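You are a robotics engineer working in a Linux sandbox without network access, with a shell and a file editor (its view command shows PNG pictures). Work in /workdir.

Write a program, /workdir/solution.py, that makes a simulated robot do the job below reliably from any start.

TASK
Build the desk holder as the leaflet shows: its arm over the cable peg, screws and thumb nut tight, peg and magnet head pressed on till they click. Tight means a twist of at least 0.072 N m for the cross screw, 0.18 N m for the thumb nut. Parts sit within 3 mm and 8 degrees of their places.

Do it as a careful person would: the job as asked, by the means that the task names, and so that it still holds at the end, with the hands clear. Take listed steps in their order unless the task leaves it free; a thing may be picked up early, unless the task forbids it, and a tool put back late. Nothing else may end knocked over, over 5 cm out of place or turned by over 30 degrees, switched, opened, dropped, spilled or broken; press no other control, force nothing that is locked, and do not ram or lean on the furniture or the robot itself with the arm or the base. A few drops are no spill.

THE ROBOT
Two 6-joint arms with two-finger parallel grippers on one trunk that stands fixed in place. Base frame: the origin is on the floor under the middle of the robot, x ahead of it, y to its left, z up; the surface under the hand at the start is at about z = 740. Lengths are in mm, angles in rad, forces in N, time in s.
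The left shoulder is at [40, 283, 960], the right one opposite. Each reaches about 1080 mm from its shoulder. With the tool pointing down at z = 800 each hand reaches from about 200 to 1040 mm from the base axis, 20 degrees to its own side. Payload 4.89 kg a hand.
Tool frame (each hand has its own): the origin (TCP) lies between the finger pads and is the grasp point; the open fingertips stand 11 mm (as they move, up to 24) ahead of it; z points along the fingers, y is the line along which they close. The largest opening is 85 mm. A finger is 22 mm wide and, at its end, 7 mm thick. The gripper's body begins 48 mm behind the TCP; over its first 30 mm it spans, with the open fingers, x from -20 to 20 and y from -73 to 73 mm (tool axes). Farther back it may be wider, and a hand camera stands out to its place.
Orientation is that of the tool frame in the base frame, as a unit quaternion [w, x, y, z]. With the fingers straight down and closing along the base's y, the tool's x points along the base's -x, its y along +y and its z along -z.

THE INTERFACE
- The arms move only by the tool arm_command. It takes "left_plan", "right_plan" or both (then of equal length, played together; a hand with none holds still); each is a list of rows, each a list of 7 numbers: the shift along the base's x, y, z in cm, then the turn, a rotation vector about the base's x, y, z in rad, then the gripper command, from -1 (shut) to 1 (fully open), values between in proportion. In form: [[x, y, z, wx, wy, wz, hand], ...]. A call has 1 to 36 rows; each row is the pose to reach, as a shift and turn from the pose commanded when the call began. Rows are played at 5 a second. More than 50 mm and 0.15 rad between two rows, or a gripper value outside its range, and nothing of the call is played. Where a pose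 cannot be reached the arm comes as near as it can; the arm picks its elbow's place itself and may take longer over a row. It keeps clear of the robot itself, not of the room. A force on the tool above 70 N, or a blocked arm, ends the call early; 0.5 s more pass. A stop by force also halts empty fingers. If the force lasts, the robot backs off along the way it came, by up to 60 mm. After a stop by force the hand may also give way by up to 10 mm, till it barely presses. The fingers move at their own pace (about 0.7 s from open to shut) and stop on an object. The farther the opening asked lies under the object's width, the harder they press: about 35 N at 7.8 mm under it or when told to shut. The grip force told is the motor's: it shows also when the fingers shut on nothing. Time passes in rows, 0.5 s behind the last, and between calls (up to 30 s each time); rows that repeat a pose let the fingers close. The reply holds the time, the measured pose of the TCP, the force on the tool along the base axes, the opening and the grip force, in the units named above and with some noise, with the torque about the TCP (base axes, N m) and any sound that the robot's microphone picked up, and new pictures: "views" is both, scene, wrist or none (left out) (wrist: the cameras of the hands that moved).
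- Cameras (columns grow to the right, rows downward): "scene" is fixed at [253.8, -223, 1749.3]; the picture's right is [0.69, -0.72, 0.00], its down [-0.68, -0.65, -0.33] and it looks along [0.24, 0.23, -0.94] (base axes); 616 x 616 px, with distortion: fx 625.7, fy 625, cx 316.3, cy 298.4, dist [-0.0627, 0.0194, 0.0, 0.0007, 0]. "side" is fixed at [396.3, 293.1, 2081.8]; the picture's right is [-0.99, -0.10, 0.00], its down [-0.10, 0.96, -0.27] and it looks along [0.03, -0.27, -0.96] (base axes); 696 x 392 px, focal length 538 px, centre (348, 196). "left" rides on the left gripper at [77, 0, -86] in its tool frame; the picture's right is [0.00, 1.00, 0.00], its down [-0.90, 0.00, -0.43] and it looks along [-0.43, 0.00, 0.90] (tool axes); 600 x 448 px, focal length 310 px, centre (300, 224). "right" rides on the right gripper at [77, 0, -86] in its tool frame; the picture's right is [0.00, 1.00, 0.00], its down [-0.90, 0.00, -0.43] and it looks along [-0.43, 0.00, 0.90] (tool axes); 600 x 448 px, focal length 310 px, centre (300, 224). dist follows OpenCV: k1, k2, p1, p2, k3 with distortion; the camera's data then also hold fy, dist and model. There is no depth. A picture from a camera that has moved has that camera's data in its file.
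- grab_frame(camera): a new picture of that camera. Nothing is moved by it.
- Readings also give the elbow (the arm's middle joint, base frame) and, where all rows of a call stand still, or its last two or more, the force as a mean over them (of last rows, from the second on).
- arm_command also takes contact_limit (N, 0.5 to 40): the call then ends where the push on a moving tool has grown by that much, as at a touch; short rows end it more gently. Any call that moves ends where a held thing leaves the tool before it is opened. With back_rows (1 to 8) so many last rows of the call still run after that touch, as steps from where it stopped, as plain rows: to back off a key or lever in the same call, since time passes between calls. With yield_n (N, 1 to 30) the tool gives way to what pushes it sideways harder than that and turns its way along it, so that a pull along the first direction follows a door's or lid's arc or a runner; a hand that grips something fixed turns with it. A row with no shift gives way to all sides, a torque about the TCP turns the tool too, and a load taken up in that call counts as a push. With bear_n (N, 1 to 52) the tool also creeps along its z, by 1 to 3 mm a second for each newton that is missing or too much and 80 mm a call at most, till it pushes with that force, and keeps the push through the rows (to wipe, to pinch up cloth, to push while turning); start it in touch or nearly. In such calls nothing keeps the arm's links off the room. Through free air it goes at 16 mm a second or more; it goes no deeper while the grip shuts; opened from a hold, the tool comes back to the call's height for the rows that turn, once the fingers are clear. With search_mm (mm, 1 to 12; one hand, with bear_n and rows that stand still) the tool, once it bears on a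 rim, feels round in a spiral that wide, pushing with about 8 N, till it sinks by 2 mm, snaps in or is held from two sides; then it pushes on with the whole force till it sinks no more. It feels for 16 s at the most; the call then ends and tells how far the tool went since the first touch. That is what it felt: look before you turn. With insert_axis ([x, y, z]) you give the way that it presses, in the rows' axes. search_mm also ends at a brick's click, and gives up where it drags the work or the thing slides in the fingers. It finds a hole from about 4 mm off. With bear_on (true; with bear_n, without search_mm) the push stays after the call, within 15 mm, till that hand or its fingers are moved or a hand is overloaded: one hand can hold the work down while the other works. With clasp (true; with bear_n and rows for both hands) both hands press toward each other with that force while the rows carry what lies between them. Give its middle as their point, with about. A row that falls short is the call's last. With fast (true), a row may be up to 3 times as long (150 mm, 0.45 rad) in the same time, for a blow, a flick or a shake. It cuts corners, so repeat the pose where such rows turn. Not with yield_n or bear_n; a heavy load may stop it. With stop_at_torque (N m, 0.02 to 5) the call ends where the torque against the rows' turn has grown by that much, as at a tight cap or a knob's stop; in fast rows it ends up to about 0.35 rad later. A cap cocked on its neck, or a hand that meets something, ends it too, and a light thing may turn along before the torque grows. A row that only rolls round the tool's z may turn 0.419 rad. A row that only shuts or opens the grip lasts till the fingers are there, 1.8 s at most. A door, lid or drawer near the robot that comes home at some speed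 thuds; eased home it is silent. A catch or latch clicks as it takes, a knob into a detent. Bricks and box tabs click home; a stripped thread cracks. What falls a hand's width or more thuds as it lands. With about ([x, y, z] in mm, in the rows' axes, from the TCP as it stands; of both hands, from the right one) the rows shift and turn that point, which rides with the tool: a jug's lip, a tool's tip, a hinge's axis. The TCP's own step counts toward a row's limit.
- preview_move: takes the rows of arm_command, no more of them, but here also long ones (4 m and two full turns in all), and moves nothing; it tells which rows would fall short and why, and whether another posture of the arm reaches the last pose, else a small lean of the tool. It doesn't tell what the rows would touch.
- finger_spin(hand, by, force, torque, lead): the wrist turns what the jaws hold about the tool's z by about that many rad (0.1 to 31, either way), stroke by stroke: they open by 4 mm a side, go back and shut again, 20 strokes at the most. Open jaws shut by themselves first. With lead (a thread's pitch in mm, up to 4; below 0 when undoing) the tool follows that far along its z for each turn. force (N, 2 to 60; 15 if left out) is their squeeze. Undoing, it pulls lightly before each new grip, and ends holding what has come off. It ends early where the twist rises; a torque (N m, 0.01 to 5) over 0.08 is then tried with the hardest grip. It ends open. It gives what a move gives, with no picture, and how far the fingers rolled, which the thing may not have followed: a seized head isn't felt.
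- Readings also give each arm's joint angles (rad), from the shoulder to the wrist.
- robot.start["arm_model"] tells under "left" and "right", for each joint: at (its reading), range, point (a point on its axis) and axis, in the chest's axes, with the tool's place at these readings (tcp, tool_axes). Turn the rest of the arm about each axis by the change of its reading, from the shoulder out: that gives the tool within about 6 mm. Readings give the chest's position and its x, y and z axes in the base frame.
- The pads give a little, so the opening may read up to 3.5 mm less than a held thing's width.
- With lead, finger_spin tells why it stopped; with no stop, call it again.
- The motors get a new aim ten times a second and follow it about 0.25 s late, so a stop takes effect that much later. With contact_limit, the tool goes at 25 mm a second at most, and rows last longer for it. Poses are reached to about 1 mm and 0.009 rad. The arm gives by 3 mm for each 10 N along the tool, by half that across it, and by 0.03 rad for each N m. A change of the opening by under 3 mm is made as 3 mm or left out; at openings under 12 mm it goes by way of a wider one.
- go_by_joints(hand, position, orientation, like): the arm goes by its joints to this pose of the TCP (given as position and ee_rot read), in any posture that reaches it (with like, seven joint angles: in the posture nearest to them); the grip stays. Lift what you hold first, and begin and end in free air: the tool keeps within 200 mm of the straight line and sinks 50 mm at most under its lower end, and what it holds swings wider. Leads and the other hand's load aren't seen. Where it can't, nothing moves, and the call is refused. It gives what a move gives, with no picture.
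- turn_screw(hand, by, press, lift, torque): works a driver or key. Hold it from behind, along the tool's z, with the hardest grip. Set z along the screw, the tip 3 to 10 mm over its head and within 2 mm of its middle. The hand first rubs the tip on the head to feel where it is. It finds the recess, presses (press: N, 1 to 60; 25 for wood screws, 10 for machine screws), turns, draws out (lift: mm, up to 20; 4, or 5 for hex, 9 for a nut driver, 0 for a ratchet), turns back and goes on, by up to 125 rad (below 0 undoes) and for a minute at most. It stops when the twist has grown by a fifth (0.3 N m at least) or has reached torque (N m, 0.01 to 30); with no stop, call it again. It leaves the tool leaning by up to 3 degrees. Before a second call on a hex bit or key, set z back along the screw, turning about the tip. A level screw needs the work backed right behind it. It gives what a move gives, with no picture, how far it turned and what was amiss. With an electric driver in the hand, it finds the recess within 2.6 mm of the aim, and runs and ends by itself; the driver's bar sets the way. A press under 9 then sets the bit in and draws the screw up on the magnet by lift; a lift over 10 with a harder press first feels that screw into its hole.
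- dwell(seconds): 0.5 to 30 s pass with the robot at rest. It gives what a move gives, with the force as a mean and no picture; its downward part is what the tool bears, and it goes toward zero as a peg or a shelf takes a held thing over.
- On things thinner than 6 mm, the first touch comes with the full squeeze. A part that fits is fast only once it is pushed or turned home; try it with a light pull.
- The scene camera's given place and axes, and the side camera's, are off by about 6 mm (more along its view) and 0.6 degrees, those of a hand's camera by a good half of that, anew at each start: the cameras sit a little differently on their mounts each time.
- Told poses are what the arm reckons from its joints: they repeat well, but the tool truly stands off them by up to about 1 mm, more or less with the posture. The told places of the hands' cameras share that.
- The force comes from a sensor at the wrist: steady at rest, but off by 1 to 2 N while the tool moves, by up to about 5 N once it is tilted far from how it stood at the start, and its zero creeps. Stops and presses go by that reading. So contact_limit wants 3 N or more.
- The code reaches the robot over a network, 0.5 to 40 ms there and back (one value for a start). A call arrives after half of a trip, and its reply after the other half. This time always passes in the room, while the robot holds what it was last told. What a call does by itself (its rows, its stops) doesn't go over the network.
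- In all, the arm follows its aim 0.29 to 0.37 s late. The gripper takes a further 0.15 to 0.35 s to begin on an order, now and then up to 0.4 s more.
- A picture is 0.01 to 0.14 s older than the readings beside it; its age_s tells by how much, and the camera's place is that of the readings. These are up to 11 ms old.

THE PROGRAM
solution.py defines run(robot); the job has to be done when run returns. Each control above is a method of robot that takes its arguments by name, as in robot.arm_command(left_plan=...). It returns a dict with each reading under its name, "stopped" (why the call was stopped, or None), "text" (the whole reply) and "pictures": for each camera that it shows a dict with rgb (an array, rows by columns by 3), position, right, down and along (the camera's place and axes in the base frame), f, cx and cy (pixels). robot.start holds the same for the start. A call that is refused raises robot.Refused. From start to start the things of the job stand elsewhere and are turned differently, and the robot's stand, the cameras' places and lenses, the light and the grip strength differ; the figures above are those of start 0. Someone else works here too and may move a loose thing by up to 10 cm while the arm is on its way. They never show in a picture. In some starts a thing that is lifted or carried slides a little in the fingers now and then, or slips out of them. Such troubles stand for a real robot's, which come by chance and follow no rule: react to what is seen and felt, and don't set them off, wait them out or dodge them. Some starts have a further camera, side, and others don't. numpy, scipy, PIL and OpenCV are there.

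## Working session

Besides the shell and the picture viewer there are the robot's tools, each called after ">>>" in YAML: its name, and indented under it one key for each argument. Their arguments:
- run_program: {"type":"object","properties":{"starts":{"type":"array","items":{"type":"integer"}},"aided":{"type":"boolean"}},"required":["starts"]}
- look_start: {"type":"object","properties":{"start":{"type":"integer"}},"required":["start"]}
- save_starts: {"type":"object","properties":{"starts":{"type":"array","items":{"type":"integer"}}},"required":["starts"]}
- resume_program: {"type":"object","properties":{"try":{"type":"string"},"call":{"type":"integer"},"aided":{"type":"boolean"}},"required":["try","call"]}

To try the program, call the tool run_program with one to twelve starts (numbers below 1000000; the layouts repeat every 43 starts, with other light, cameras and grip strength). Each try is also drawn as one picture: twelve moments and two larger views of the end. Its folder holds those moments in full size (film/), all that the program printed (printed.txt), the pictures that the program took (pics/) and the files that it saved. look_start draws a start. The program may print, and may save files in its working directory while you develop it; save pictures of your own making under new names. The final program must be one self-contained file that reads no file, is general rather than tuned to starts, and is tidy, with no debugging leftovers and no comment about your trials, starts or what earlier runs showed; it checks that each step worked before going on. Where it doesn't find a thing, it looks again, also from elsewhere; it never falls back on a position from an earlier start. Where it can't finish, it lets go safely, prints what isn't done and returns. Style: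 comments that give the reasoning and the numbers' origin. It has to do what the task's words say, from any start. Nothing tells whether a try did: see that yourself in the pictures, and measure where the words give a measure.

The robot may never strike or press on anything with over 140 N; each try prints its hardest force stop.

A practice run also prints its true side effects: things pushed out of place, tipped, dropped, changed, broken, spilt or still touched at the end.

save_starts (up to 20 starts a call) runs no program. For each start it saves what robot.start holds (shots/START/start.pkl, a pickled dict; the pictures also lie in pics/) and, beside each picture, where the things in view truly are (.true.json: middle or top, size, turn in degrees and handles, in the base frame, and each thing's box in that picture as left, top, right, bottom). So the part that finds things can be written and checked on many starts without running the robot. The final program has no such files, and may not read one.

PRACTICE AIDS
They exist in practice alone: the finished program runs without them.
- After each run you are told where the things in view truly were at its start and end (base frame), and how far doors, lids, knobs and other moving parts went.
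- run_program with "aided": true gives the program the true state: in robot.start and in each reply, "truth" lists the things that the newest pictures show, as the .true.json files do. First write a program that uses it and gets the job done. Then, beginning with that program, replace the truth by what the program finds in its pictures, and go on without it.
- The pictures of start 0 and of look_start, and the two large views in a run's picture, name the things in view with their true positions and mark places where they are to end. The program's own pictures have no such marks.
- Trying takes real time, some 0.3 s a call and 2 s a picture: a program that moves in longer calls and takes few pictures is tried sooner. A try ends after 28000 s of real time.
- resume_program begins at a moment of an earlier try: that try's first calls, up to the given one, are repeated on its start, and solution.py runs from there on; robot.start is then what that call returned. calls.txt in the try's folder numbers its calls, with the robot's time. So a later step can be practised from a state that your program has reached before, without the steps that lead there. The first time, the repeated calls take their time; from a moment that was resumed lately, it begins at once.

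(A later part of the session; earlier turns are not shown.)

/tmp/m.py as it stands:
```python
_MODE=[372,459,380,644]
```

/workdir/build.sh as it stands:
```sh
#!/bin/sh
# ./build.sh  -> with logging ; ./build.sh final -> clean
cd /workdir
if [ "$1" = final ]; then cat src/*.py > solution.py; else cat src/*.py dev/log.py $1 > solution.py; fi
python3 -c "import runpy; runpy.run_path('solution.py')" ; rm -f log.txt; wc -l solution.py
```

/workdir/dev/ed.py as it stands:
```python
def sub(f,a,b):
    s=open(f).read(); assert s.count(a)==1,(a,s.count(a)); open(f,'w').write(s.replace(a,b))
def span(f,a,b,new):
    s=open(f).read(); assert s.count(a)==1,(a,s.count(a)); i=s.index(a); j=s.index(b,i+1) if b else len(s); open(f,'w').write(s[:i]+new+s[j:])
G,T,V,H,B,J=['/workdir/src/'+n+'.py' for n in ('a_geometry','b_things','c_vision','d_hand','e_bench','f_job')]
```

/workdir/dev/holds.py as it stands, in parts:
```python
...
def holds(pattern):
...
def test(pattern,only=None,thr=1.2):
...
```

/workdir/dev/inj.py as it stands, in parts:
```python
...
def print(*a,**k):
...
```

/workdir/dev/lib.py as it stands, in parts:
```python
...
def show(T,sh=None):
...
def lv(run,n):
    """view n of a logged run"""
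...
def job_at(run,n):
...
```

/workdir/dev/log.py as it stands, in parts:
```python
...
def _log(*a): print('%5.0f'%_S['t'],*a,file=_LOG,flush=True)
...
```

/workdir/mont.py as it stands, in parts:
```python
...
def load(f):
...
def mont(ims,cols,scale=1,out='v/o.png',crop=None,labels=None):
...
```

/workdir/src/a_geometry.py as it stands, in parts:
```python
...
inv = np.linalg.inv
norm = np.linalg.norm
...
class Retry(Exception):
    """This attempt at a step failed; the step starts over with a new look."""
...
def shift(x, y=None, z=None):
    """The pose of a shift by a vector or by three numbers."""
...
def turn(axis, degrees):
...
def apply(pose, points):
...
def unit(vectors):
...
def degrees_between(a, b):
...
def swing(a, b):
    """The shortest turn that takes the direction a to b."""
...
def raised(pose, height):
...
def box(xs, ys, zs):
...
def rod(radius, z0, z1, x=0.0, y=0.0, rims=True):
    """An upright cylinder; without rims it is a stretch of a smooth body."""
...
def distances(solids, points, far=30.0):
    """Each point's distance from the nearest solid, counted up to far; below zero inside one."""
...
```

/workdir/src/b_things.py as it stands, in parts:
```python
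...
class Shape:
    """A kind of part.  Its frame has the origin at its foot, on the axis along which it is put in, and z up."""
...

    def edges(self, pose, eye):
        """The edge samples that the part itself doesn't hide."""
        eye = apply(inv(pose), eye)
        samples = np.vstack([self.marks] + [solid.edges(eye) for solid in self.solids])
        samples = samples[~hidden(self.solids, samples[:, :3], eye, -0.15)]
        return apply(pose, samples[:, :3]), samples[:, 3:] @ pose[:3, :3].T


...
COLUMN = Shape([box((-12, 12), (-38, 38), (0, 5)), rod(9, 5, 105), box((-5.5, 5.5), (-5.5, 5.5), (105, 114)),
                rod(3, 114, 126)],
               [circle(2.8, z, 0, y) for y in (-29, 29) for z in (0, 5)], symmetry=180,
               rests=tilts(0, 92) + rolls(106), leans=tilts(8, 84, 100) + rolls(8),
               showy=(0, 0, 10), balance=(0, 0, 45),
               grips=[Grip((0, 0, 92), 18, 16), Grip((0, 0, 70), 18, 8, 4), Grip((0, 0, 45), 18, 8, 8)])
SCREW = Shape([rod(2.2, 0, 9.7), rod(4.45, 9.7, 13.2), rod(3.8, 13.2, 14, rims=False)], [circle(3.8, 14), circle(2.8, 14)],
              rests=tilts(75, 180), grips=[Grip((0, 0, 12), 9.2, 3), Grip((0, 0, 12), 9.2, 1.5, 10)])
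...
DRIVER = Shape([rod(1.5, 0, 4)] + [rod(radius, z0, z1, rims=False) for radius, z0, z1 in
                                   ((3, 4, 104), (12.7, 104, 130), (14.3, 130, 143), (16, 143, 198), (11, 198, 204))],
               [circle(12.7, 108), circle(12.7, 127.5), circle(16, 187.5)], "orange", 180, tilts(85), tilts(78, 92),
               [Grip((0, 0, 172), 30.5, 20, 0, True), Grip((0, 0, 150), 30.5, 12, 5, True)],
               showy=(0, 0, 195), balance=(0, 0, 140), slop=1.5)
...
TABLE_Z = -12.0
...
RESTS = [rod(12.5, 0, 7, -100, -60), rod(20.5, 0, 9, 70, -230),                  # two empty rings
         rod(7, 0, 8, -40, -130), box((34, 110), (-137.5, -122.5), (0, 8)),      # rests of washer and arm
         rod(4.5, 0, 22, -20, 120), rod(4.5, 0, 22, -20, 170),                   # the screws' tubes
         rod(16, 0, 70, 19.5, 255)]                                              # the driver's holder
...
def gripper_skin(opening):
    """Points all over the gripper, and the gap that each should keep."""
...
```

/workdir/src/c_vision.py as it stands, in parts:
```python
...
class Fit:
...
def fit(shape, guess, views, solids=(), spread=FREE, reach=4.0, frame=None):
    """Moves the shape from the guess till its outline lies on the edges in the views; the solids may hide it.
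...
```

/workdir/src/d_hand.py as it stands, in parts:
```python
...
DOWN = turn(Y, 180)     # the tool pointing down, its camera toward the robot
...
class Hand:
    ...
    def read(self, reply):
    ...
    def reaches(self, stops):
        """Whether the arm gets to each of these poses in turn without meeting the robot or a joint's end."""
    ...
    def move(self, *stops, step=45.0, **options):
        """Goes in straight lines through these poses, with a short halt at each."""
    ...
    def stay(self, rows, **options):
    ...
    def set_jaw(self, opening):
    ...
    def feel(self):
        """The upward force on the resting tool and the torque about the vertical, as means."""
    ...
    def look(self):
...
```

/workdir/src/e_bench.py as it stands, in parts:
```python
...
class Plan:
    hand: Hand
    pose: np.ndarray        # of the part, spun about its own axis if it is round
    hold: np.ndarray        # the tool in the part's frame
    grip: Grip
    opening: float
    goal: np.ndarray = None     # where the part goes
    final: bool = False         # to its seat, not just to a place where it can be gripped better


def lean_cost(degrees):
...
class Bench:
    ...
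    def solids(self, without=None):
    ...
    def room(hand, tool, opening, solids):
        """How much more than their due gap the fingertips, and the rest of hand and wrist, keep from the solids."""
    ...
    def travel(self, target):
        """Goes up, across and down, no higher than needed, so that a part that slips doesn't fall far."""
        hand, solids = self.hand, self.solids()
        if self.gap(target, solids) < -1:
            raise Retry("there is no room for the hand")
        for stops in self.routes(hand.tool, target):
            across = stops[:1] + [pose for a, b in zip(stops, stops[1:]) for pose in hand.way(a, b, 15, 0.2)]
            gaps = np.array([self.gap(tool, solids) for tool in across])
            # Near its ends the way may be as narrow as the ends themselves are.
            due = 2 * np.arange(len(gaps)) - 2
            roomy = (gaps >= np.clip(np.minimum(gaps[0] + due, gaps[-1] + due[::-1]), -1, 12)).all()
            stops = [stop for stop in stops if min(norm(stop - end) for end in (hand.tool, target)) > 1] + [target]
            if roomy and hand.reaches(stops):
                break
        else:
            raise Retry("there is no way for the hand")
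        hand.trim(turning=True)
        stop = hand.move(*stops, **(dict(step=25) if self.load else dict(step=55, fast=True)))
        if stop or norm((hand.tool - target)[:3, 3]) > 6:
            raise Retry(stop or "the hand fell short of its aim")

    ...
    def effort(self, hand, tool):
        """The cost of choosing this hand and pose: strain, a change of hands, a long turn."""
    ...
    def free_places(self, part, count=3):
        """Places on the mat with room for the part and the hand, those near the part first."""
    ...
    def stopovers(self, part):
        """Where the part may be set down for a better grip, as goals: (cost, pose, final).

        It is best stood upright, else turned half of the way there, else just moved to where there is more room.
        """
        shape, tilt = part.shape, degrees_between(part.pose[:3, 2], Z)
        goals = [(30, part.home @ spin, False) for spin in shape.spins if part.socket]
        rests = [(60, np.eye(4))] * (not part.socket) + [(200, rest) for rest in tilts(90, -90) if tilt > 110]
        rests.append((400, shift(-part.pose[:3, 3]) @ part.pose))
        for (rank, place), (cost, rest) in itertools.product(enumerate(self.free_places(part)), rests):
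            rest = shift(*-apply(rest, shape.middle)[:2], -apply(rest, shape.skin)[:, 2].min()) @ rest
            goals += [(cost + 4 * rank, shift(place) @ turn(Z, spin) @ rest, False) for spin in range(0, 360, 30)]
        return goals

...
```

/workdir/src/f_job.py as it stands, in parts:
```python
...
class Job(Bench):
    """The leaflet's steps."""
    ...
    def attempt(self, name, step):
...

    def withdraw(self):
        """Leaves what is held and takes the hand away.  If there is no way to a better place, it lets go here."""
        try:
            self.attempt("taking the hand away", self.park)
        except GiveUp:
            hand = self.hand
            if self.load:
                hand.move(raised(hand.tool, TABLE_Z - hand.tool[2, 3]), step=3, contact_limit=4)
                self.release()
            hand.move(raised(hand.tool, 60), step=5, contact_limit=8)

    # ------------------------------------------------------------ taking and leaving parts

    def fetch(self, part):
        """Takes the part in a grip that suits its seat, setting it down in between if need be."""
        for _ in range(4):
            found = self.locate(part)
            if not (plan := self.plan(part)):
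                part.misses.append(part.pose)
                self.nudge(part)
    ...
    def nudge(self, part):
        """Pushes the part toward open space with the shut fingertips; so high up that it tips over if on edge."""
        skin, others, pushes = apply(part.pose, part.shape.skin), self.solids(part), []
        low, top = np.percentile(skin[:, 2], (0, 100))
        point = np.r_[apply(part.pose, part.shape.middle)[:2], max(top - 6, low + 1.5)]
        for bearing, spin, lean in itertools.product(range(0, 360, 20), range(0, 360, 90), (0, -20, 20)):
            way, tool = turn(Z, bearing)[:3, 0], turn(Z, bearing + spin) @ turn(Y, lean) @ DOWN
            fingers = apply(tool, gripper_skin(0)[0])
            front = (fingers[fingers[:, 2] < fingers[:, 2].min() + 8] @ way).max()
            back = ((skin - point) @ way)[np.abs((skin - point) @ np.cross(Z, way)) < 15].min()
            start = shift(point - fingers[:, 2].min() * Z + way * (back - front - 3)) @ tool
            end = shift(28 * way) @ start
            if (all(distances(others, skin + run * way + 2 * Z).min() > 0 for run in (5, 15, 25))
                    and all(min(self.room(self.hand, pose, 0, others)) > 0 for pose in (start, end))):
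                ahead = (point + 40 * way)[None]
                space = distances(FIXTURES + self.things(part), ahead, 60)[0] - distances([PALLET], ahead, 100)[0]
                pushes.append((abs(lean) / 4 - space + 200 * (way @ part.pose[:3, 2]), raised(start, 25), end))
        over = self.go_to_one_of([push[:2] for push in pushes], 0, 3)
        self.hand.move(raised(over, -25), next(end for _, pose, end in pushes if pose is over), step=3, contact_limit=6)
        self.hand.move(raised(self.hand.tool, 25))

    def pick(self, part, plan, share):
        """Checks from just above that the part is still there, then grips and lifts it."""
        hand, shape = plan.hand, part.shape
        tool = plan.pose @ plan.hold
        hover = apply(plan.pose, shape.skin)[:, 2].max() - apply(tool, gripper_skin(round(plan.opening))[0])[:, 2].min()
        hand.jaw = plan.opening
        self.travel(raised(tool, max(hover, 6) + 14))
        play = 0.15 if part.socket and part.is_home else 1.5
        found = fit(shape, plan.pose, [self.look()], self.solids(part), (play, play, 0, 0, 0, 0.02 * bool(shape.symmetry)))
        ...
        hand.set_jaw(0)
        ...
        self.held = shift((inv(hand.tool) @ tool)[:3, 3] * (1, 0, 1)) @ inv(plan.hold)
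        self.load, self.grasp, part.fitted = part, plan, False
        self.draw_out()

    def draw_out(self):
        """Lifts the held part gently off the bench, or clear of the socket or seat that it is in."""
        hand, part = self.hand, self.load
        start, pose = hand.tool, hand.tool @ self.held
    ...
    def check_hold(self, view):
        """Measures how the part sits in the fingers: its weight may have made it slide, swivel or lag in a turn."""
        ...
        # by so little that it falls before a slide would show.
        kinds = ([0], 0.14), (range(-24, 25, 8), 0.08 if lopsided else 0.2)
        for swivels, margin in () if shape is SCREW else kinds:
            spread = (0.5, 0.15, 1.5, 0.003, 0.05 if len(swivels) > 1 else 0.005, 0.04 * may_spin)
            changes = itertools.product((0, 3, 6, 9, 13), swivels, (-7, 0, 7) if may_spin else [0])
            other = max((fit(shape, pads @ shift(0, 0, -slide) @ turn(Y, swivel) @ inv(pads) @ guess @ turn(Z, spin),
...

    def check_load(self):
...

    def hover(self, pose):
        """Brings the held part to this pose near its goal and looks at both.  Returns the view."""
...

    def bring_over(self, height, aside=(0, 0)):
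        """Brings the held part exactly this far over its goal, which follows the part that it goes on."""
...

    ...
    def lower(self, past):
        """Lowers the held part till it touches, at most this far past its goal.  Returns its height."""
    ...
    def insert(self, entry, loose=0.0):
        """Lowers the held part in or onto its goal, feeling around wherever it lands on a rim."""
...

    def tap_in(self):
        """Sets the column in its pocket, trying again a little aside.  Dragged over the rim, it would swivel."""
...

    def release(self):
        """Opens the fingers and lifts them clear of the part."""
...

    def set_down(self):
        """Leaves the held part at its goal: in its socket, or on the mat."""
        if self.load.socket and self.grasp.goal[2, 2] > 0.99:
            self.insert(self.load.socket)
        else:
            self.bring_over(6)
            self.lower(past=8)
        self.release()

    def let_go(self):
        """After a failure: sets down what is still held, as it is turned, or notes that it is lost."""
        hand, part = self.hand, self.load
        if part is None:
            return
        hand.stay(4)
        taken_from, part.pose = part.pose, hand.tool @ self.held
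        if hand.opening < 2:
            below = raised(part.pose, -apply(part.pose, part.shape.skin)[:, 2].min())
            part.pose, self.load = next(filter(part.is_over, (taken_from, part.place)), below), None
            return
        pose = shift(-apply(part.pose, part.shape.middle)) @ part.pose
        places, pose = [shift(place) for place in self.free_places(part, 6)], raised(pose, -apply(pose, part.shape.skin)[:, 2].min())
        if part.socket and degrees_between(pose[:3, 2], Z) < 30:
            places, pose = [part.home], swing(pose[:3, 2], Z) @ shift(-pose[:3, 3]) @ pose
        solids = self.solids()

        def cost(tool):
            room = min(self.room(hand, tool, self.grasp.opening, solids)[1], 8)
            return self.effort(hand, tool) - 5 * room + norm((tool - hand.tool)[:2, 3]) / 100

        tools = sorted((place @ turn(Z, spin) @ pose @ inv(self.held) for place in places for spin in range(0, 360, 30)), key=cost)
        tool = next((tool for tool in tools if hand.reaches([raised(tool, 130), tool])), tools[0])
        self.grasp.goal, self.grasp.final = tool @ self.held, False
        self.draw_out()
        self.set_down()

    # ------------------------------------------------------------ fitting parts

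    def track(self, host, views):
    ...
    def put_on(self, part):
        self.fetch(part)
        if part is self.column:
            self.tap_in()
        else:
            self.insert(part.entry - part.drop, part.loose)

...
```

View /workdir/v/o.png

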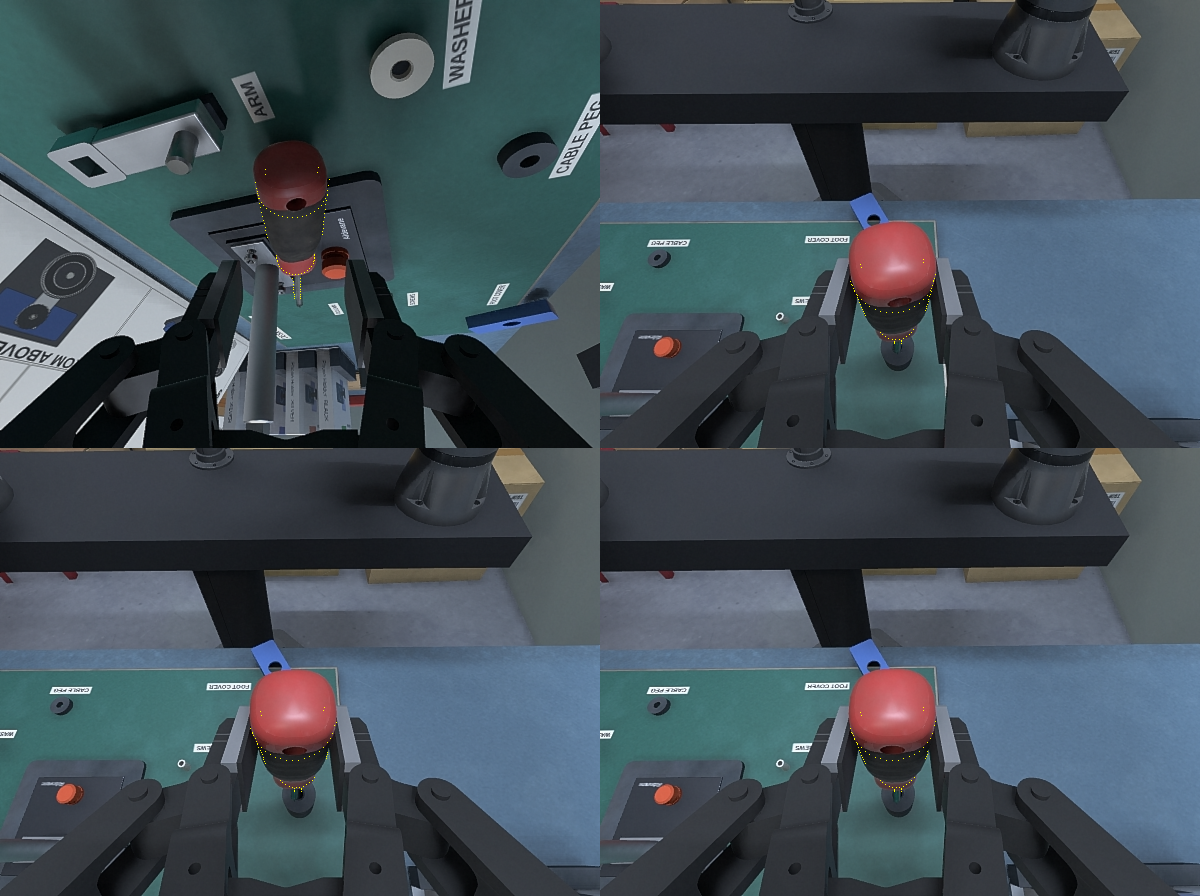

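```bash
cd /workdir && ./lg 028 12 "=====.*setting the arm" 32 200 "track|check_hold|preview"; grep PRINT runs/028_start12/log.txt | tail -12 | cut -c1-150
```

```text
 1313 ===== setting the arm on #752 cpu 149
 1319 inspect [arm] -> mid(75.4 -129.5 21.0 t0.0 y-0.0) s0.71 v108 true(76 -130 21 t0)
 1319 plan [arm] right pick[101 -129 33 lean 0 0 spin -0] put[65 1 139 lean 0 0 spin -0] open38 grip(0, 0, 5)/4 final=1 v108
 1333 pick [arm] v109 (100.8 -129.6 8.0 t0.0 y0.1) w24.1
 1336    #775 {} p [512.5, -123.1, 934.3] F [1.1, -1.0, 0.7] T 0.01 w 31.5 ['heard: thud']
 1338 INJECT arm [78 -43 183 lean 0 -0 spin -0]
 1344 inspect [arm] v111 true(116 -131 12 t90)
 1344 candidates [arm] -> [fit(108.6 -103.2 12.0 t90.0 y75.2) s0.66 m216] v111
 1354 inspect [arm] -> mid(115.4 -130.9 12.0 t90.0 y76.3) s0.60 v113 true(116 -131 12 t90)
 1354 plan [arm] v113
 1363 inspect [arm] -> mid(115.2 -130.7 12.0 t90.0 y76.6) s0.54 v115 true(116 -131 12 t90)
 1363 plan [arm] v115
 1372 inspect [arm] -> mid(115.3 -131.1 12.0 t90.0 y76.2) s0.61 v117 true(116 -131 12 t90)
 1372 plan [arm] v117
 1380 inspect [arm] -> mid(115.2 -130.7 12.0 t90.0 y76.5) s0.55 v119 true(116 -131 12 t90)
 1380 plan [arm] v119
 1388 inspect [arm] -> mid(115.3 -130.9 12.0 t90.0 y76.3) s0.60 v121 true(116 -131 12 t90)
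 1388 plan [arm] v121
 1397 inspect [arm] v123 true(116 -131 12 t90)
 1397 candidates [arm] -> [fit(108.3 -103.0 12.0 t90.0 y76.4) s0.53 m432 fit(118.2 -105.5 12.0 t90.0 y76.2) s0.47 m368 fit(108.5 -103.2 12.0 t90.0 y-104.3) s0.33 m144] v123
 1424 inspect [arm] -> mid(115.3 -131.2 12.0 t90.0 y76.2) s0.60 v125 true(116 -131 12 t90)
 1424 plan [arm] v125
 1431 inspect [arm] v127 true(116 -131 12 t90)
 1431 candidates [arm] -> [fit(108.4 -102.8 12.0 t90.0 y76.5) s0.55 m450 fit(117.9 -105.5 12.0 t90.0 y76.0) s0.49 m386 fit(108.4 -103.3 12.0 t90.0 y-103.5) s0.33 m153] v127
 1456 inspect [arm] v129 true(116 -131 12 t90)
 1464 inspect [arm] v131 true(116 -131 12 t90)
 1472 inspect [arm] v133 true(116 -131 12 t90)
 1481 inspect [arm] v135 true(116 -131 12 t90)
 1495 candidates [arm] -> [fit(108.5 -103.1 12.0 t90.0 y76.3) s0.60 m502] v139
 1505 inspect [arm] v141 true(116 -131 12 t90)
 1514 inspect [arm] v143 true(116 -131 12 t90)
 1524 candidates [arm] -> [fit(108.5 -102.8 12.0 t90.0 y74.8) s0.61 m203] v145
  391 PRINT Starting over with setting the first screw in: injected
  482 PRINT Starting over with setting the second screw in: injected
  522 PRINT Starting over with tightening the screws: injected
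 1220 PRINT Starting over with sliding the foot cover on: injected
 1338 PRINT Starting over with setting the arm on: injected
 1354 PRINT Starting over with setting the arm on: there is no room for the hand
 1363 PRINT Starting over with setting the arm on: there is no room for the hand
 1372 PRINT Starting over with setting the arm on: there is no room for the hand
 1380 PRINT Starting over with setting the arm on: there is no room for the hand
 1388 PRINT Starting over with setting the arm on: there is no room for the hand
 1424 PRINT Starting over with setting the arm on: there is no room for the hand
 1906 PRINT Stopped at setting the arm on: the arm was not found.  Not done: setting the arm on, setting the washer on, screwing the thumb nut tight, 
```

```bash
cd /workdir && cat > /tmp/x.py <<'E'
exec(open('/workdir/dev/lib.py').read())
r='runs/028_start12'
j,v=job_at(r,114); part=j.arm; self=j
print(show(part.pose), show(j.leaflet.pose))
skin, others, pushes = apply(part.pose, part.shape.skin), self.solids(part), []
low, top = np.percentile(skin[:, 2], (0, 100))
point = np.r_[apply(part.pose, part.shape.middle)[:2], max(top - 6, low + 1.5)]
for bearing in range(0,360,20):
  best=-99
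  for spin, lean in itertools.product( range(0, 360, 90), (0, -20, 20)):
    way, tool = turn(Z, bearing)[:3, 0], turn(Z, bearing + spin) @ turn(Y, lean) @ DOWN
    fingers = apply(tool, gripper_skin(0)[0])
    front = (fingers[fingers[:, 2] < fingers[:, 2].min() + 8] @ way).max()
    back = ((skin - point) @ way)[np.abs((skin - point) @ np.cross(Z, way)) < 15].min()
    start = shift(point - fingers[:, 2].min() * Z + way * (back - front - 3)) @ tool
    end = shift(28 * way) @ start
    best=max(best,min(min(self.room(self.hand, pose, 0, others)) for pose in (start, end)))
  print(bearing,[round(distances(others, skin + run * way + 2 * Z).min(),1) for run in (0,5, 15, 25)],round(best,1))
mont([np.uint8(lv(r,n).rgb) for n in (112,113)],2,1)
E
python3 /tmp/x.py
```

```text
(108.9 -103.0 12.0 t90 y76) (254.8 36.0 118.2 t27 y0)
0 [np.float64(-4.0), np.float64(-3.5), np.float64(2.0), np.float64(2.0)] 9.3
20 [np.float64(-4.0), np.float64(-3.8), np.float64(2.0), np.float64(2.0)] 9.3
40 [np.float64(-4.0), np.float64(-4.0), np.float64(-0.1), np.float64(2.0)] 12.6
60 [np.float64(-4.0), np.float64(-4.0), np.float64(-4.0), np.float64(-1.1)] 16.4
80 [np.float64(-4.0), np.float64(-4.0), np.float64(-4.0), np.float64(-4.0)] 17.2
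100 [np.float64(-4.0), np.float64(-4.0), np.float64(-4.0), np.float64(-4.0)] 17.3
120 [np.float64(-4.0), np.float64(-4.0), np.float64(-4.0), np.float64(-4.0)] 12.5
140 [np.float64(-4.0), np.float64(-4.0), np.float64(-4.0), np.float64(-4.0)] 10.1
160 [np.float64(-4.0), np.float64(-4.0), np.float64(-4.0), np.float64(-4.0)] 9.3
180 [np.float64(-4.0), np.float64(-4.0), np.float64(-4.0), np.float64(-4.0)] 9.4
200 [np.float64(-4.0), np.float64(-4.0), np.float64(-4.0), np.float64(-4.0)] 9.3
220 [np.float64(-4.0), np.float64(-4.0), np.float64(-4.0), np.float64(-4.0)] 11.8
240 [np.float64(-4.0), np.float64(-4.0), np.float64(-4.0), np.float64(-2.0)] 12.7
260 [np.float64(-4.0), np.float64(-4.0), np.float64(-4.0), np.float64(-2.0)] 13.1
280 [np.float64(-4.0), np.float64(-4.0), np.float64(-1.8), np.float64(1.8)] 11.6
300 [np.float64(-4.0), np.float64(-4.0), np.float64(2.0), np.float64(2.0)] 9.6
320 [np.float64(-4.0), np.float64(-3.2), np.float64(2.0), np.float64(2.0)] 9.6
340 [np.float64(-4.0), np.float64(-2.5), np.float64(2.0), np.float64(2.0)] 9.3
```

View /workdir/v/o.png

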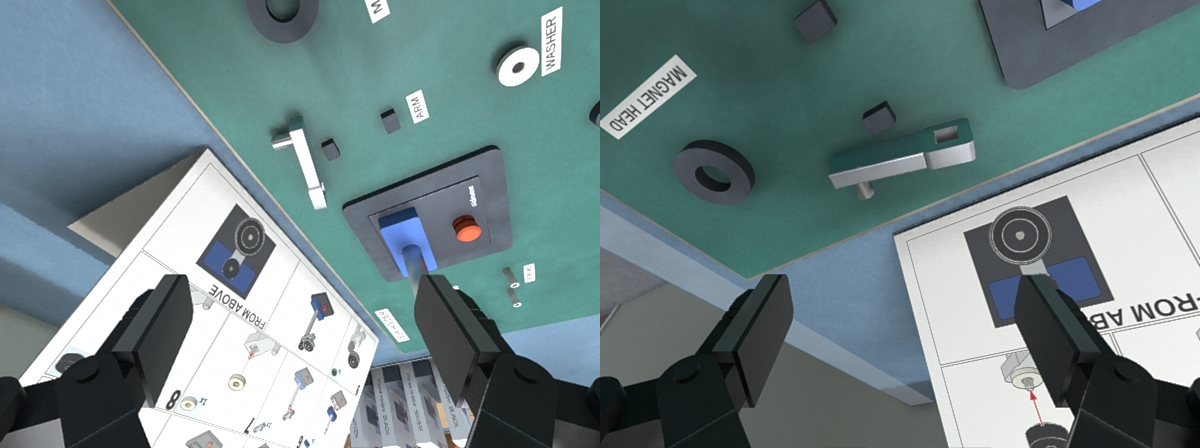

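```bash
cd /workdir && cat > /tmp/x.py <<'E'
exec(open('/workdir/dev/lib.py').read())
r='runs/028_start12'
vs=[lv(r,n) for n in (110,111,112,113,114,115)]
for x in (40,100):
  res=[]
  for hx,hy in itertools.product((4,5,6),(5,6,7,8)):
    S=Shape([box((-hx,hx),(-hy,hy),(0,8))],symmetry=180)
    f=max((fit(S,shift(x+d,-130,0),vs,(),(3,3,0,0,0,0),5) for d in (-6,-3,0,3,6)),key=Fit.rank); res.append((round(f.share,2),hx,hy,show(f.pose)))
  print(sorted(res)[-3:])
E
python3 /tmp/x.py
```

```text
[(np.float64(0.58), 5, 6, '(40.0 -130.0 0.0 t0 y0)'), (np.float64(0.58), 5, 8, '(40.2 -130.8 0.0 t0 y0)'), (np.float64(0.72), 5, 7, '(40.1 -129.5 0.0 t0 y0)')]
[(np.float64(0.28), 4, 7, '(97.4 -129.9 0.0 t0 y0)'), (np.float64(0.28), 5, 6, '(98.4 -129.1 0.0 t0 y0)'), (np.float64(0.28), 5, 7, '(98.4 -129.8 0.0 t0 y0)')]
```

```bash
cd /workdir && cat > /tmp/x.py <<'E'
exec(open('/workdir/dev/lib.py').read())
r='runs/028_start12'
vs=[lv(r,n) for n in (110,111,112,113,114,115)]
for x in (88,):
  res=[]
  for hx,hy in itertools.product((4,5,6),(5,6,7,8)):
    S=Shape([box((-hx,hx),(-hy,hy),(0,8))],symmetry=180)
    f=max((fit(S,shift(x+d,-130,0),vs,(),(3,3,0,0,0,0),5) for d in (-6,-3,0,3,6,9,12,15,18)),key=Fit.rank); res.append((round(f.share,2),hx,hy,show(f.pose)))
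  print(sorted(res)[-3:])
E
python3 /tmp/x.py
```

```text
[(np.float64(0.59), 5, 8, '(88.3 -130.7 0.0 t0 y0)'), (np.float64(0.63), 5, 6, '(88.3 -129.1 0.0 t0 y0)'), (np.float64(0.72), 5, 7, '(88.3 -129.6 0.0 t0 y0)')]
```

```bash
cd /workdir && python3 - <<'E'
exec(open('/workdir/dev/ed.py').read())
sub(T,'''         rod(7, 0, 8, -40, -130), box((34, 110), (-137.5, -122.5), (0, 8)),      # rests of washer and arm
''','''         rod(7, 0, 8, -40, -130),                                                # the washer's rest
         *(box((x - 5, x + 5), (-136.6, -122.6), (0, 8)) for x in (40, 88.3)),   # the arm's
''')
sub(B,'''dict(step=25) if self.load''','''dict(step=25, contact_limit=9) if self.load''')
sub(B,'''    final: bool = False         # to its seat, not just to a place where it can be gripped better
''','''    final: bool = False         # to its seat, not just to a place where it can be gripped better
    failures: int = 0           # since the part was gripped
''')
span(J,"    def withdraw(self):","    # ------------------------------------------------------------ taking",'''    def withdraw(self):
        """Leaves what is held and takes the hand away, or at least up."""
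        try:
            self.attempt("taking the hand away", self.park)
        except GiveUp:
            self.hand.move(raised(self.hand.tool, 60), step=5, contact_limit=8)

''')
sub(J,'''            if (all(distances(others, skin + run * way + 2 * Z).min() > 0 for run in (5, 15, 25))
''','''            gaps = [distances(others, skin + run * way + 2 * Z).min() for run in (0, 5, 15, 25)]
            if (min(gaps[1:]) > min(gaps[0], 0) and gaps[-1] > 0
''')
sub(J,'''        self.load, self.grasp, part.fitted = part, plan, False
        self.draw_out()
''','''        self.load, self.grasp, part.fitted = part, plan, False
        self.draw_out()
        self.check_load()
        if shape in (COLUMN, DRIVER):       # long enough to stay behind while the fingers slide up along them
            self.look_at_load()
''')
sub(J,'''        kinds = ([0], 0.14), (range(-24, 25, 8), 0.08 if lopsided else 0.2)
        for swivels, margin in () if shape is SCREW else kinds:
''','''        slides = [0, 3, 6, 9, *range(13, 50 if shape in (COLUMN, DRIVER) else 14, 4)]
        kinds = (slides, [0], 0.14), (slides[:5], range(-24, 25, 8), 0.08 if lopsided else 0.2)
        for slides, swivels, margin in () if shape is SCREW else kinds:
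''')
sub(J,"itertools.product((0, 3, 6, 9, 13), swivels,","itertools.product(slides, swivels,")
span(J,"    def hover(self, pose):","    def bring_over",'''    def look_at_load(self):
        """Takes a picture of the held part and makes sure that the grip is still fit for the goal."""
        self.check_load()
        before, view = self.held, self.look()
        self.check_hold(view)
        if (moved := norm((self.held - before)[:3, 3])) > 2.5:
            tips, rest = self.room(self.hand, self.grasp.goal @ inv(self.held), self.grasp.opening, self.solids())
            # The column's pocket is too shallow to be told from its rim, once the grip is known less exactly.
            if rest < -1 or self.grasp.final and (tips < -1 or moved > 11 or self.load is self.column):
                raise Retry(f"the {self.load.name} has shifted in the fingers")
        return view

    def hover(self, pose):
        """Brings the held part to this pose near its goal and looks at both.  Returns the view."""
        for _ in range(3):
            held = self.held
            self.travel(pose @ inv(held))
            view = self.look_at_load()
            if norm((self.held - held)[:3, 3]) < 2.5:
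                break
        self.unloaded = self.hand.feel()
        return view

''')
span(J,"    def tap_in(self):","    def release(self):",'''    def tap_in(self, entry, asides):
        """Sets a long part in, trying these offsets in turn.  Dragged over the rim, it would swivel in the pads."""
        for aside in asides:
            self.bring_over(entry + (2 if self.load is self.column else 6), aside)
            if self.lower(past=1.5) < max(entry / 2, entry - 15):
                return
            self.draw_out()
        raise Retry(f"the {self.load.name} would not go in")

''')
span(J,"    def set_down(self):","        pose = shift(-apply(part.pose, part.shape.middle)) @ part.pose",'''    def set_down(self):
        """Leaves the held part at its goal: in its socket, or on the mat."""
        if not (self.load.socket and self.grasp.goal[2, 2] > 0.99):
            self.bring_over(6)
            self.lower(past=8)
        elif self.load is self.driver:
            # The bore takes the tip from 2.5 mm off.  A swivel in the pads moves it across the line between them.
            across = unit(np.cross((self.grasp.goal @ inv(self.held))[:3, 1], Z))[:2]
            self.tap_in(self.load.socket, np.outer((0, -4, 4, -8, 8, -12, 12), across))
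        else:
            self.insert(self.load.socket)
        self.release()

    def let_go(self):
        """After a failure: sets down what is still held, as it is turned, or notes that it is lost."""
        hand, part, grasp = self.hand, self.load, self.grasp
        if part is None:
            return
        hand.stay(4)
        taken_from, part.pose = part.pose, hand.tool @ self.held
        if hand.opening < 2:
            below = raised(part.pose, -apply(part.pose, part.shape.skin)[:, 2].min())
            part.pose, self.load = next(filter(part.is_over, (taken_from, part.place)), below), None
            return
        grasp.grip = replace(grasp.grip, width=min(grasp.grip.width, hand.opening + 2))     # it may hang by an end
        grasp.failures += 1
        if grasp.failures > 3:      # there seems to be no way to a better place
            hand.move(raised(hand.tool, TABLE_Z - hand.tool[2, 3]), step=3, contact_limit=4)
            self.release()
        else:
            grasp.goal, grasp.final = self.refuge(), False
            self.draw_out()
            self.set_down()

    def refuge(self):
        """A pose in which the held part can be left without tilting it: in its socket, or at a free place."""
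        hand, part = self.hand, self.load
''')
span(J,"        pose = shift(-apply(part.pose, part.shape.middle)) @ part.pose","    # ------------------------------------------------------------ fitting",'''        if part.socket and degrees_between(part.pose[:3, 2], Z) < 30:
            places, pose = [part.home], swing(part.pose[:3, 2], Z) @ shift(-part.pose[:3, 3]) @ part.pose
        else:
            places, pose = map(shift, self.free_places(part, 6)), part.shape.grounded(part.pose)
        solids = self.solids()

        def cost(tool):
            room = min(self.room(hand, tool, self.grasp.opening, solids)[1], 8)
            return self.effort(hand, tool) - 5 * room + norm((tool - hand.tool)[:2, 3]) / 100

        tools = [place @ turn(Z, spin) @ pose @ inv(self.held) for place in places for spin in range(0, 360, 30)]
        tools.sort(key=cost)
        return next((tool for tool in tools if hand.reaches([raised(tool, 130), tool])), tools[0]) @ self.held

''')
sub(T,'''    def edges(self, pose, eye):
        """The edge samples that the part''','''    def grounded(self, pose):
        """The pose, shifted so that the part rests on the ground with its middle over the origin."""
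        return shift(*-apply(pose, self.middle)[:2], -apply(pose, self.skin)[:, 2].min()) @ pose

    def edges(self, pose, eye):
        """The edge samples that the part''')
sub(B,'''        rests.append((400, shift(-part.pose[:3, 3]) @ part.pose))
        for (rank, place), (cost, rest) in itertools.product(enumerate(self.free_places(part)), rests):
            rest = shift(*-apply(rest, shape.middle)[:2], -apply(rest, shape.skin)[:, 2].min()) @ rest
            goals += [(cost + 4 * rank, shift(place) @ turn(Z, spin) @ rest, False) for spin in range(0, 360, 30)]
''','''        rests = [(cost, shape.grounded(rest)) for cost, rest in rests + [(400, part.pose)]]
        for (rank, place), (cost, rest) in itertools.product(enumerate(self.free_places(part)), rests):
            goals += [(cost + 4 * rank, shift(place) @ turn(Z, spin) @ rest, False) for spin in range(0, 360, 30)]
''')
sub(J,'''        if part is self.column:
            self.tap_in()
''','''        if part is self.column:     # its pocket has 0.8 mm of play each way
            self.tap_in(part.entry, [(0, 0), (-0.6, 0), (0.6, 0), (0, -0.6), (0, 0.6)])
''')
E
cat dev/holds.py | head -40
```

```text
import re
NAMES={'cable peg':0,'column':1,'screw':2,'screwdriver':4,'foot cover':5,'arm':6,'washer':7,'thumb nut':8,'magnet head':9}
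def holds(pattern):
    out=[]
    for r in sorted(glob.glob(pattern)):
        first=False
        for l in open(r+'/log.txt'):
            if m:=re.search(r'plan \[(.*?)\] -> .*open(\d+) grip\((.*?)\)/([\d.]+)',l): name,pt,past=m[1],eval(m[3]),float(m[4]); first=True
            elif first and (m:=re.search(r'check_hold v(\d+)',l)):
                first=False; out.append((r,int(m[1]),name,pt,past))
    return out
def test(pattern,only=None,thr=1.2):
    j=Job(Stub())
    for r,n,name,pt,past in holds(pattern):
        if only and name not in only: continue
        v=lv(r,n); p=j.parts[NAMES[name]]; j.load=p; j.held=v.d['held']
        g=min(p.shape.grips,key=lambda g:norm(np.subtract(g.point,pt))+abs(g.past-past))
        j.grasp=Plan(None,None,None,g,0); T0=v.tool@j.held
        ts=[t for t in (v.d['truth'] or []) if t['name'].endswith(name)]
        if not ts: continue
        m0=apply(T0,p.shape.middle); t=min(ts,key=lambda t:norm(apply(inv(v.camera.pallet),t['centre'])-m0)); c=apply(inv(v.camera.pallet),t['centre'])
        f=j.check_hold(v); m1=apply(f.pose,p.shape.middle)
        if name=='screwdriver': c=m0+(0,0,c[2]-m0[2])
        if norm(c-m0)>thr or norm(m1-m0)>thr*.7: print(r[5:],n,name,'true',(c-m0).round(1),t['tilt'],'fit',(m1-m0).round(1),'t %.0f->%.0f s%.2f'%(degrees_between(T0[:3,2],Z),degrees_between(f.pose[:3,2],Z),f.share))
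```

```bash
cd /workdir && cat > /tmp/x.py <<'E'
exec(open('/workdir/dev/lib.py').read()); exec(open('/workdir/dev/holds.py').read())
t=time.time(); test('runs/02[058]_*',['column','screwdriver']); print(time.time()-t)
E
python3 /tmp/x.py
cat > dev/slide.py <<'E'

_rng=np.random.default_rng(int(_time.time()*1e6)%999999); _slid=set()
_do=Job.draw_out
def _do2(self):
    p,hand=self.load,self.hand
    if p in _slid or p.shape not in (COLUMN,DRIVER): return _do(self)
    _slid.add(p)
    if _rng.random()>_P: return _do(self)
    d=float(_rng.choice([6,12,18] if p.shape is COLUMN else [8,16,24,32,40,46]))
    def move(target,**o):
        del hand.move
        hand.set_jaw(self.grasp.opening); hand.move(raised(hand.tool,d),step=4); hand.set_jaw(0); _log('INJECT slide',p.name,d,hand.opening)
        return hand.move(target,**o)
    hand.move=move
    return _do(self)
Job.draw_out=_do2
E
echo "_P=0.6" > /tmp/m.py; ./build.sh "dev/slide.py /tmp/m.py"
```

```text
020_start21 37 column true [-0.9  0.6  0.7] 0 fit [ 0.   0.2 -0.2] t 0->0 s0.60
020_start22 29 column true [-0.3 -0.3  1.3] 0 fit [0.2 0.5 0.1] t 0->0 s0.67
020_start3 19 column true [-1.4 -0.3  0.5] 0 fit [0.  0.2 0.1] t 0->0 s0.57
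020_start35 47 screwdriver true [0.  0.  1.6] 87 fit [0. 0. 0.] t 0->0 s0.68
028_start12 43 column true [1.4 0.3 0.1] 2 fit [2.2 0.1 0.1] t 0->1 s0.65
028_start12 48 column true [ 0.7 -0.9  0.5] 0 fit [-0.3 -0.1 -0.1] t 0->0 s0.60
028_start14 58 screwdriver true [ 0.   0.  -3.3] 84 fit [-0.   0.1  0. ] t 0->0 s0.62
028_start25 19 column true [-0.7 -1.   0.8] 0 fit [ 0.2 -0.  -0.2] t 0->0 s0.60
028_start6 64 screwdriver true [0.  0.  1.4] 87 fit [ 0.  -0.1  0. ] t 0->0 s0.75
47.97370791435242
2011 solution.py
```

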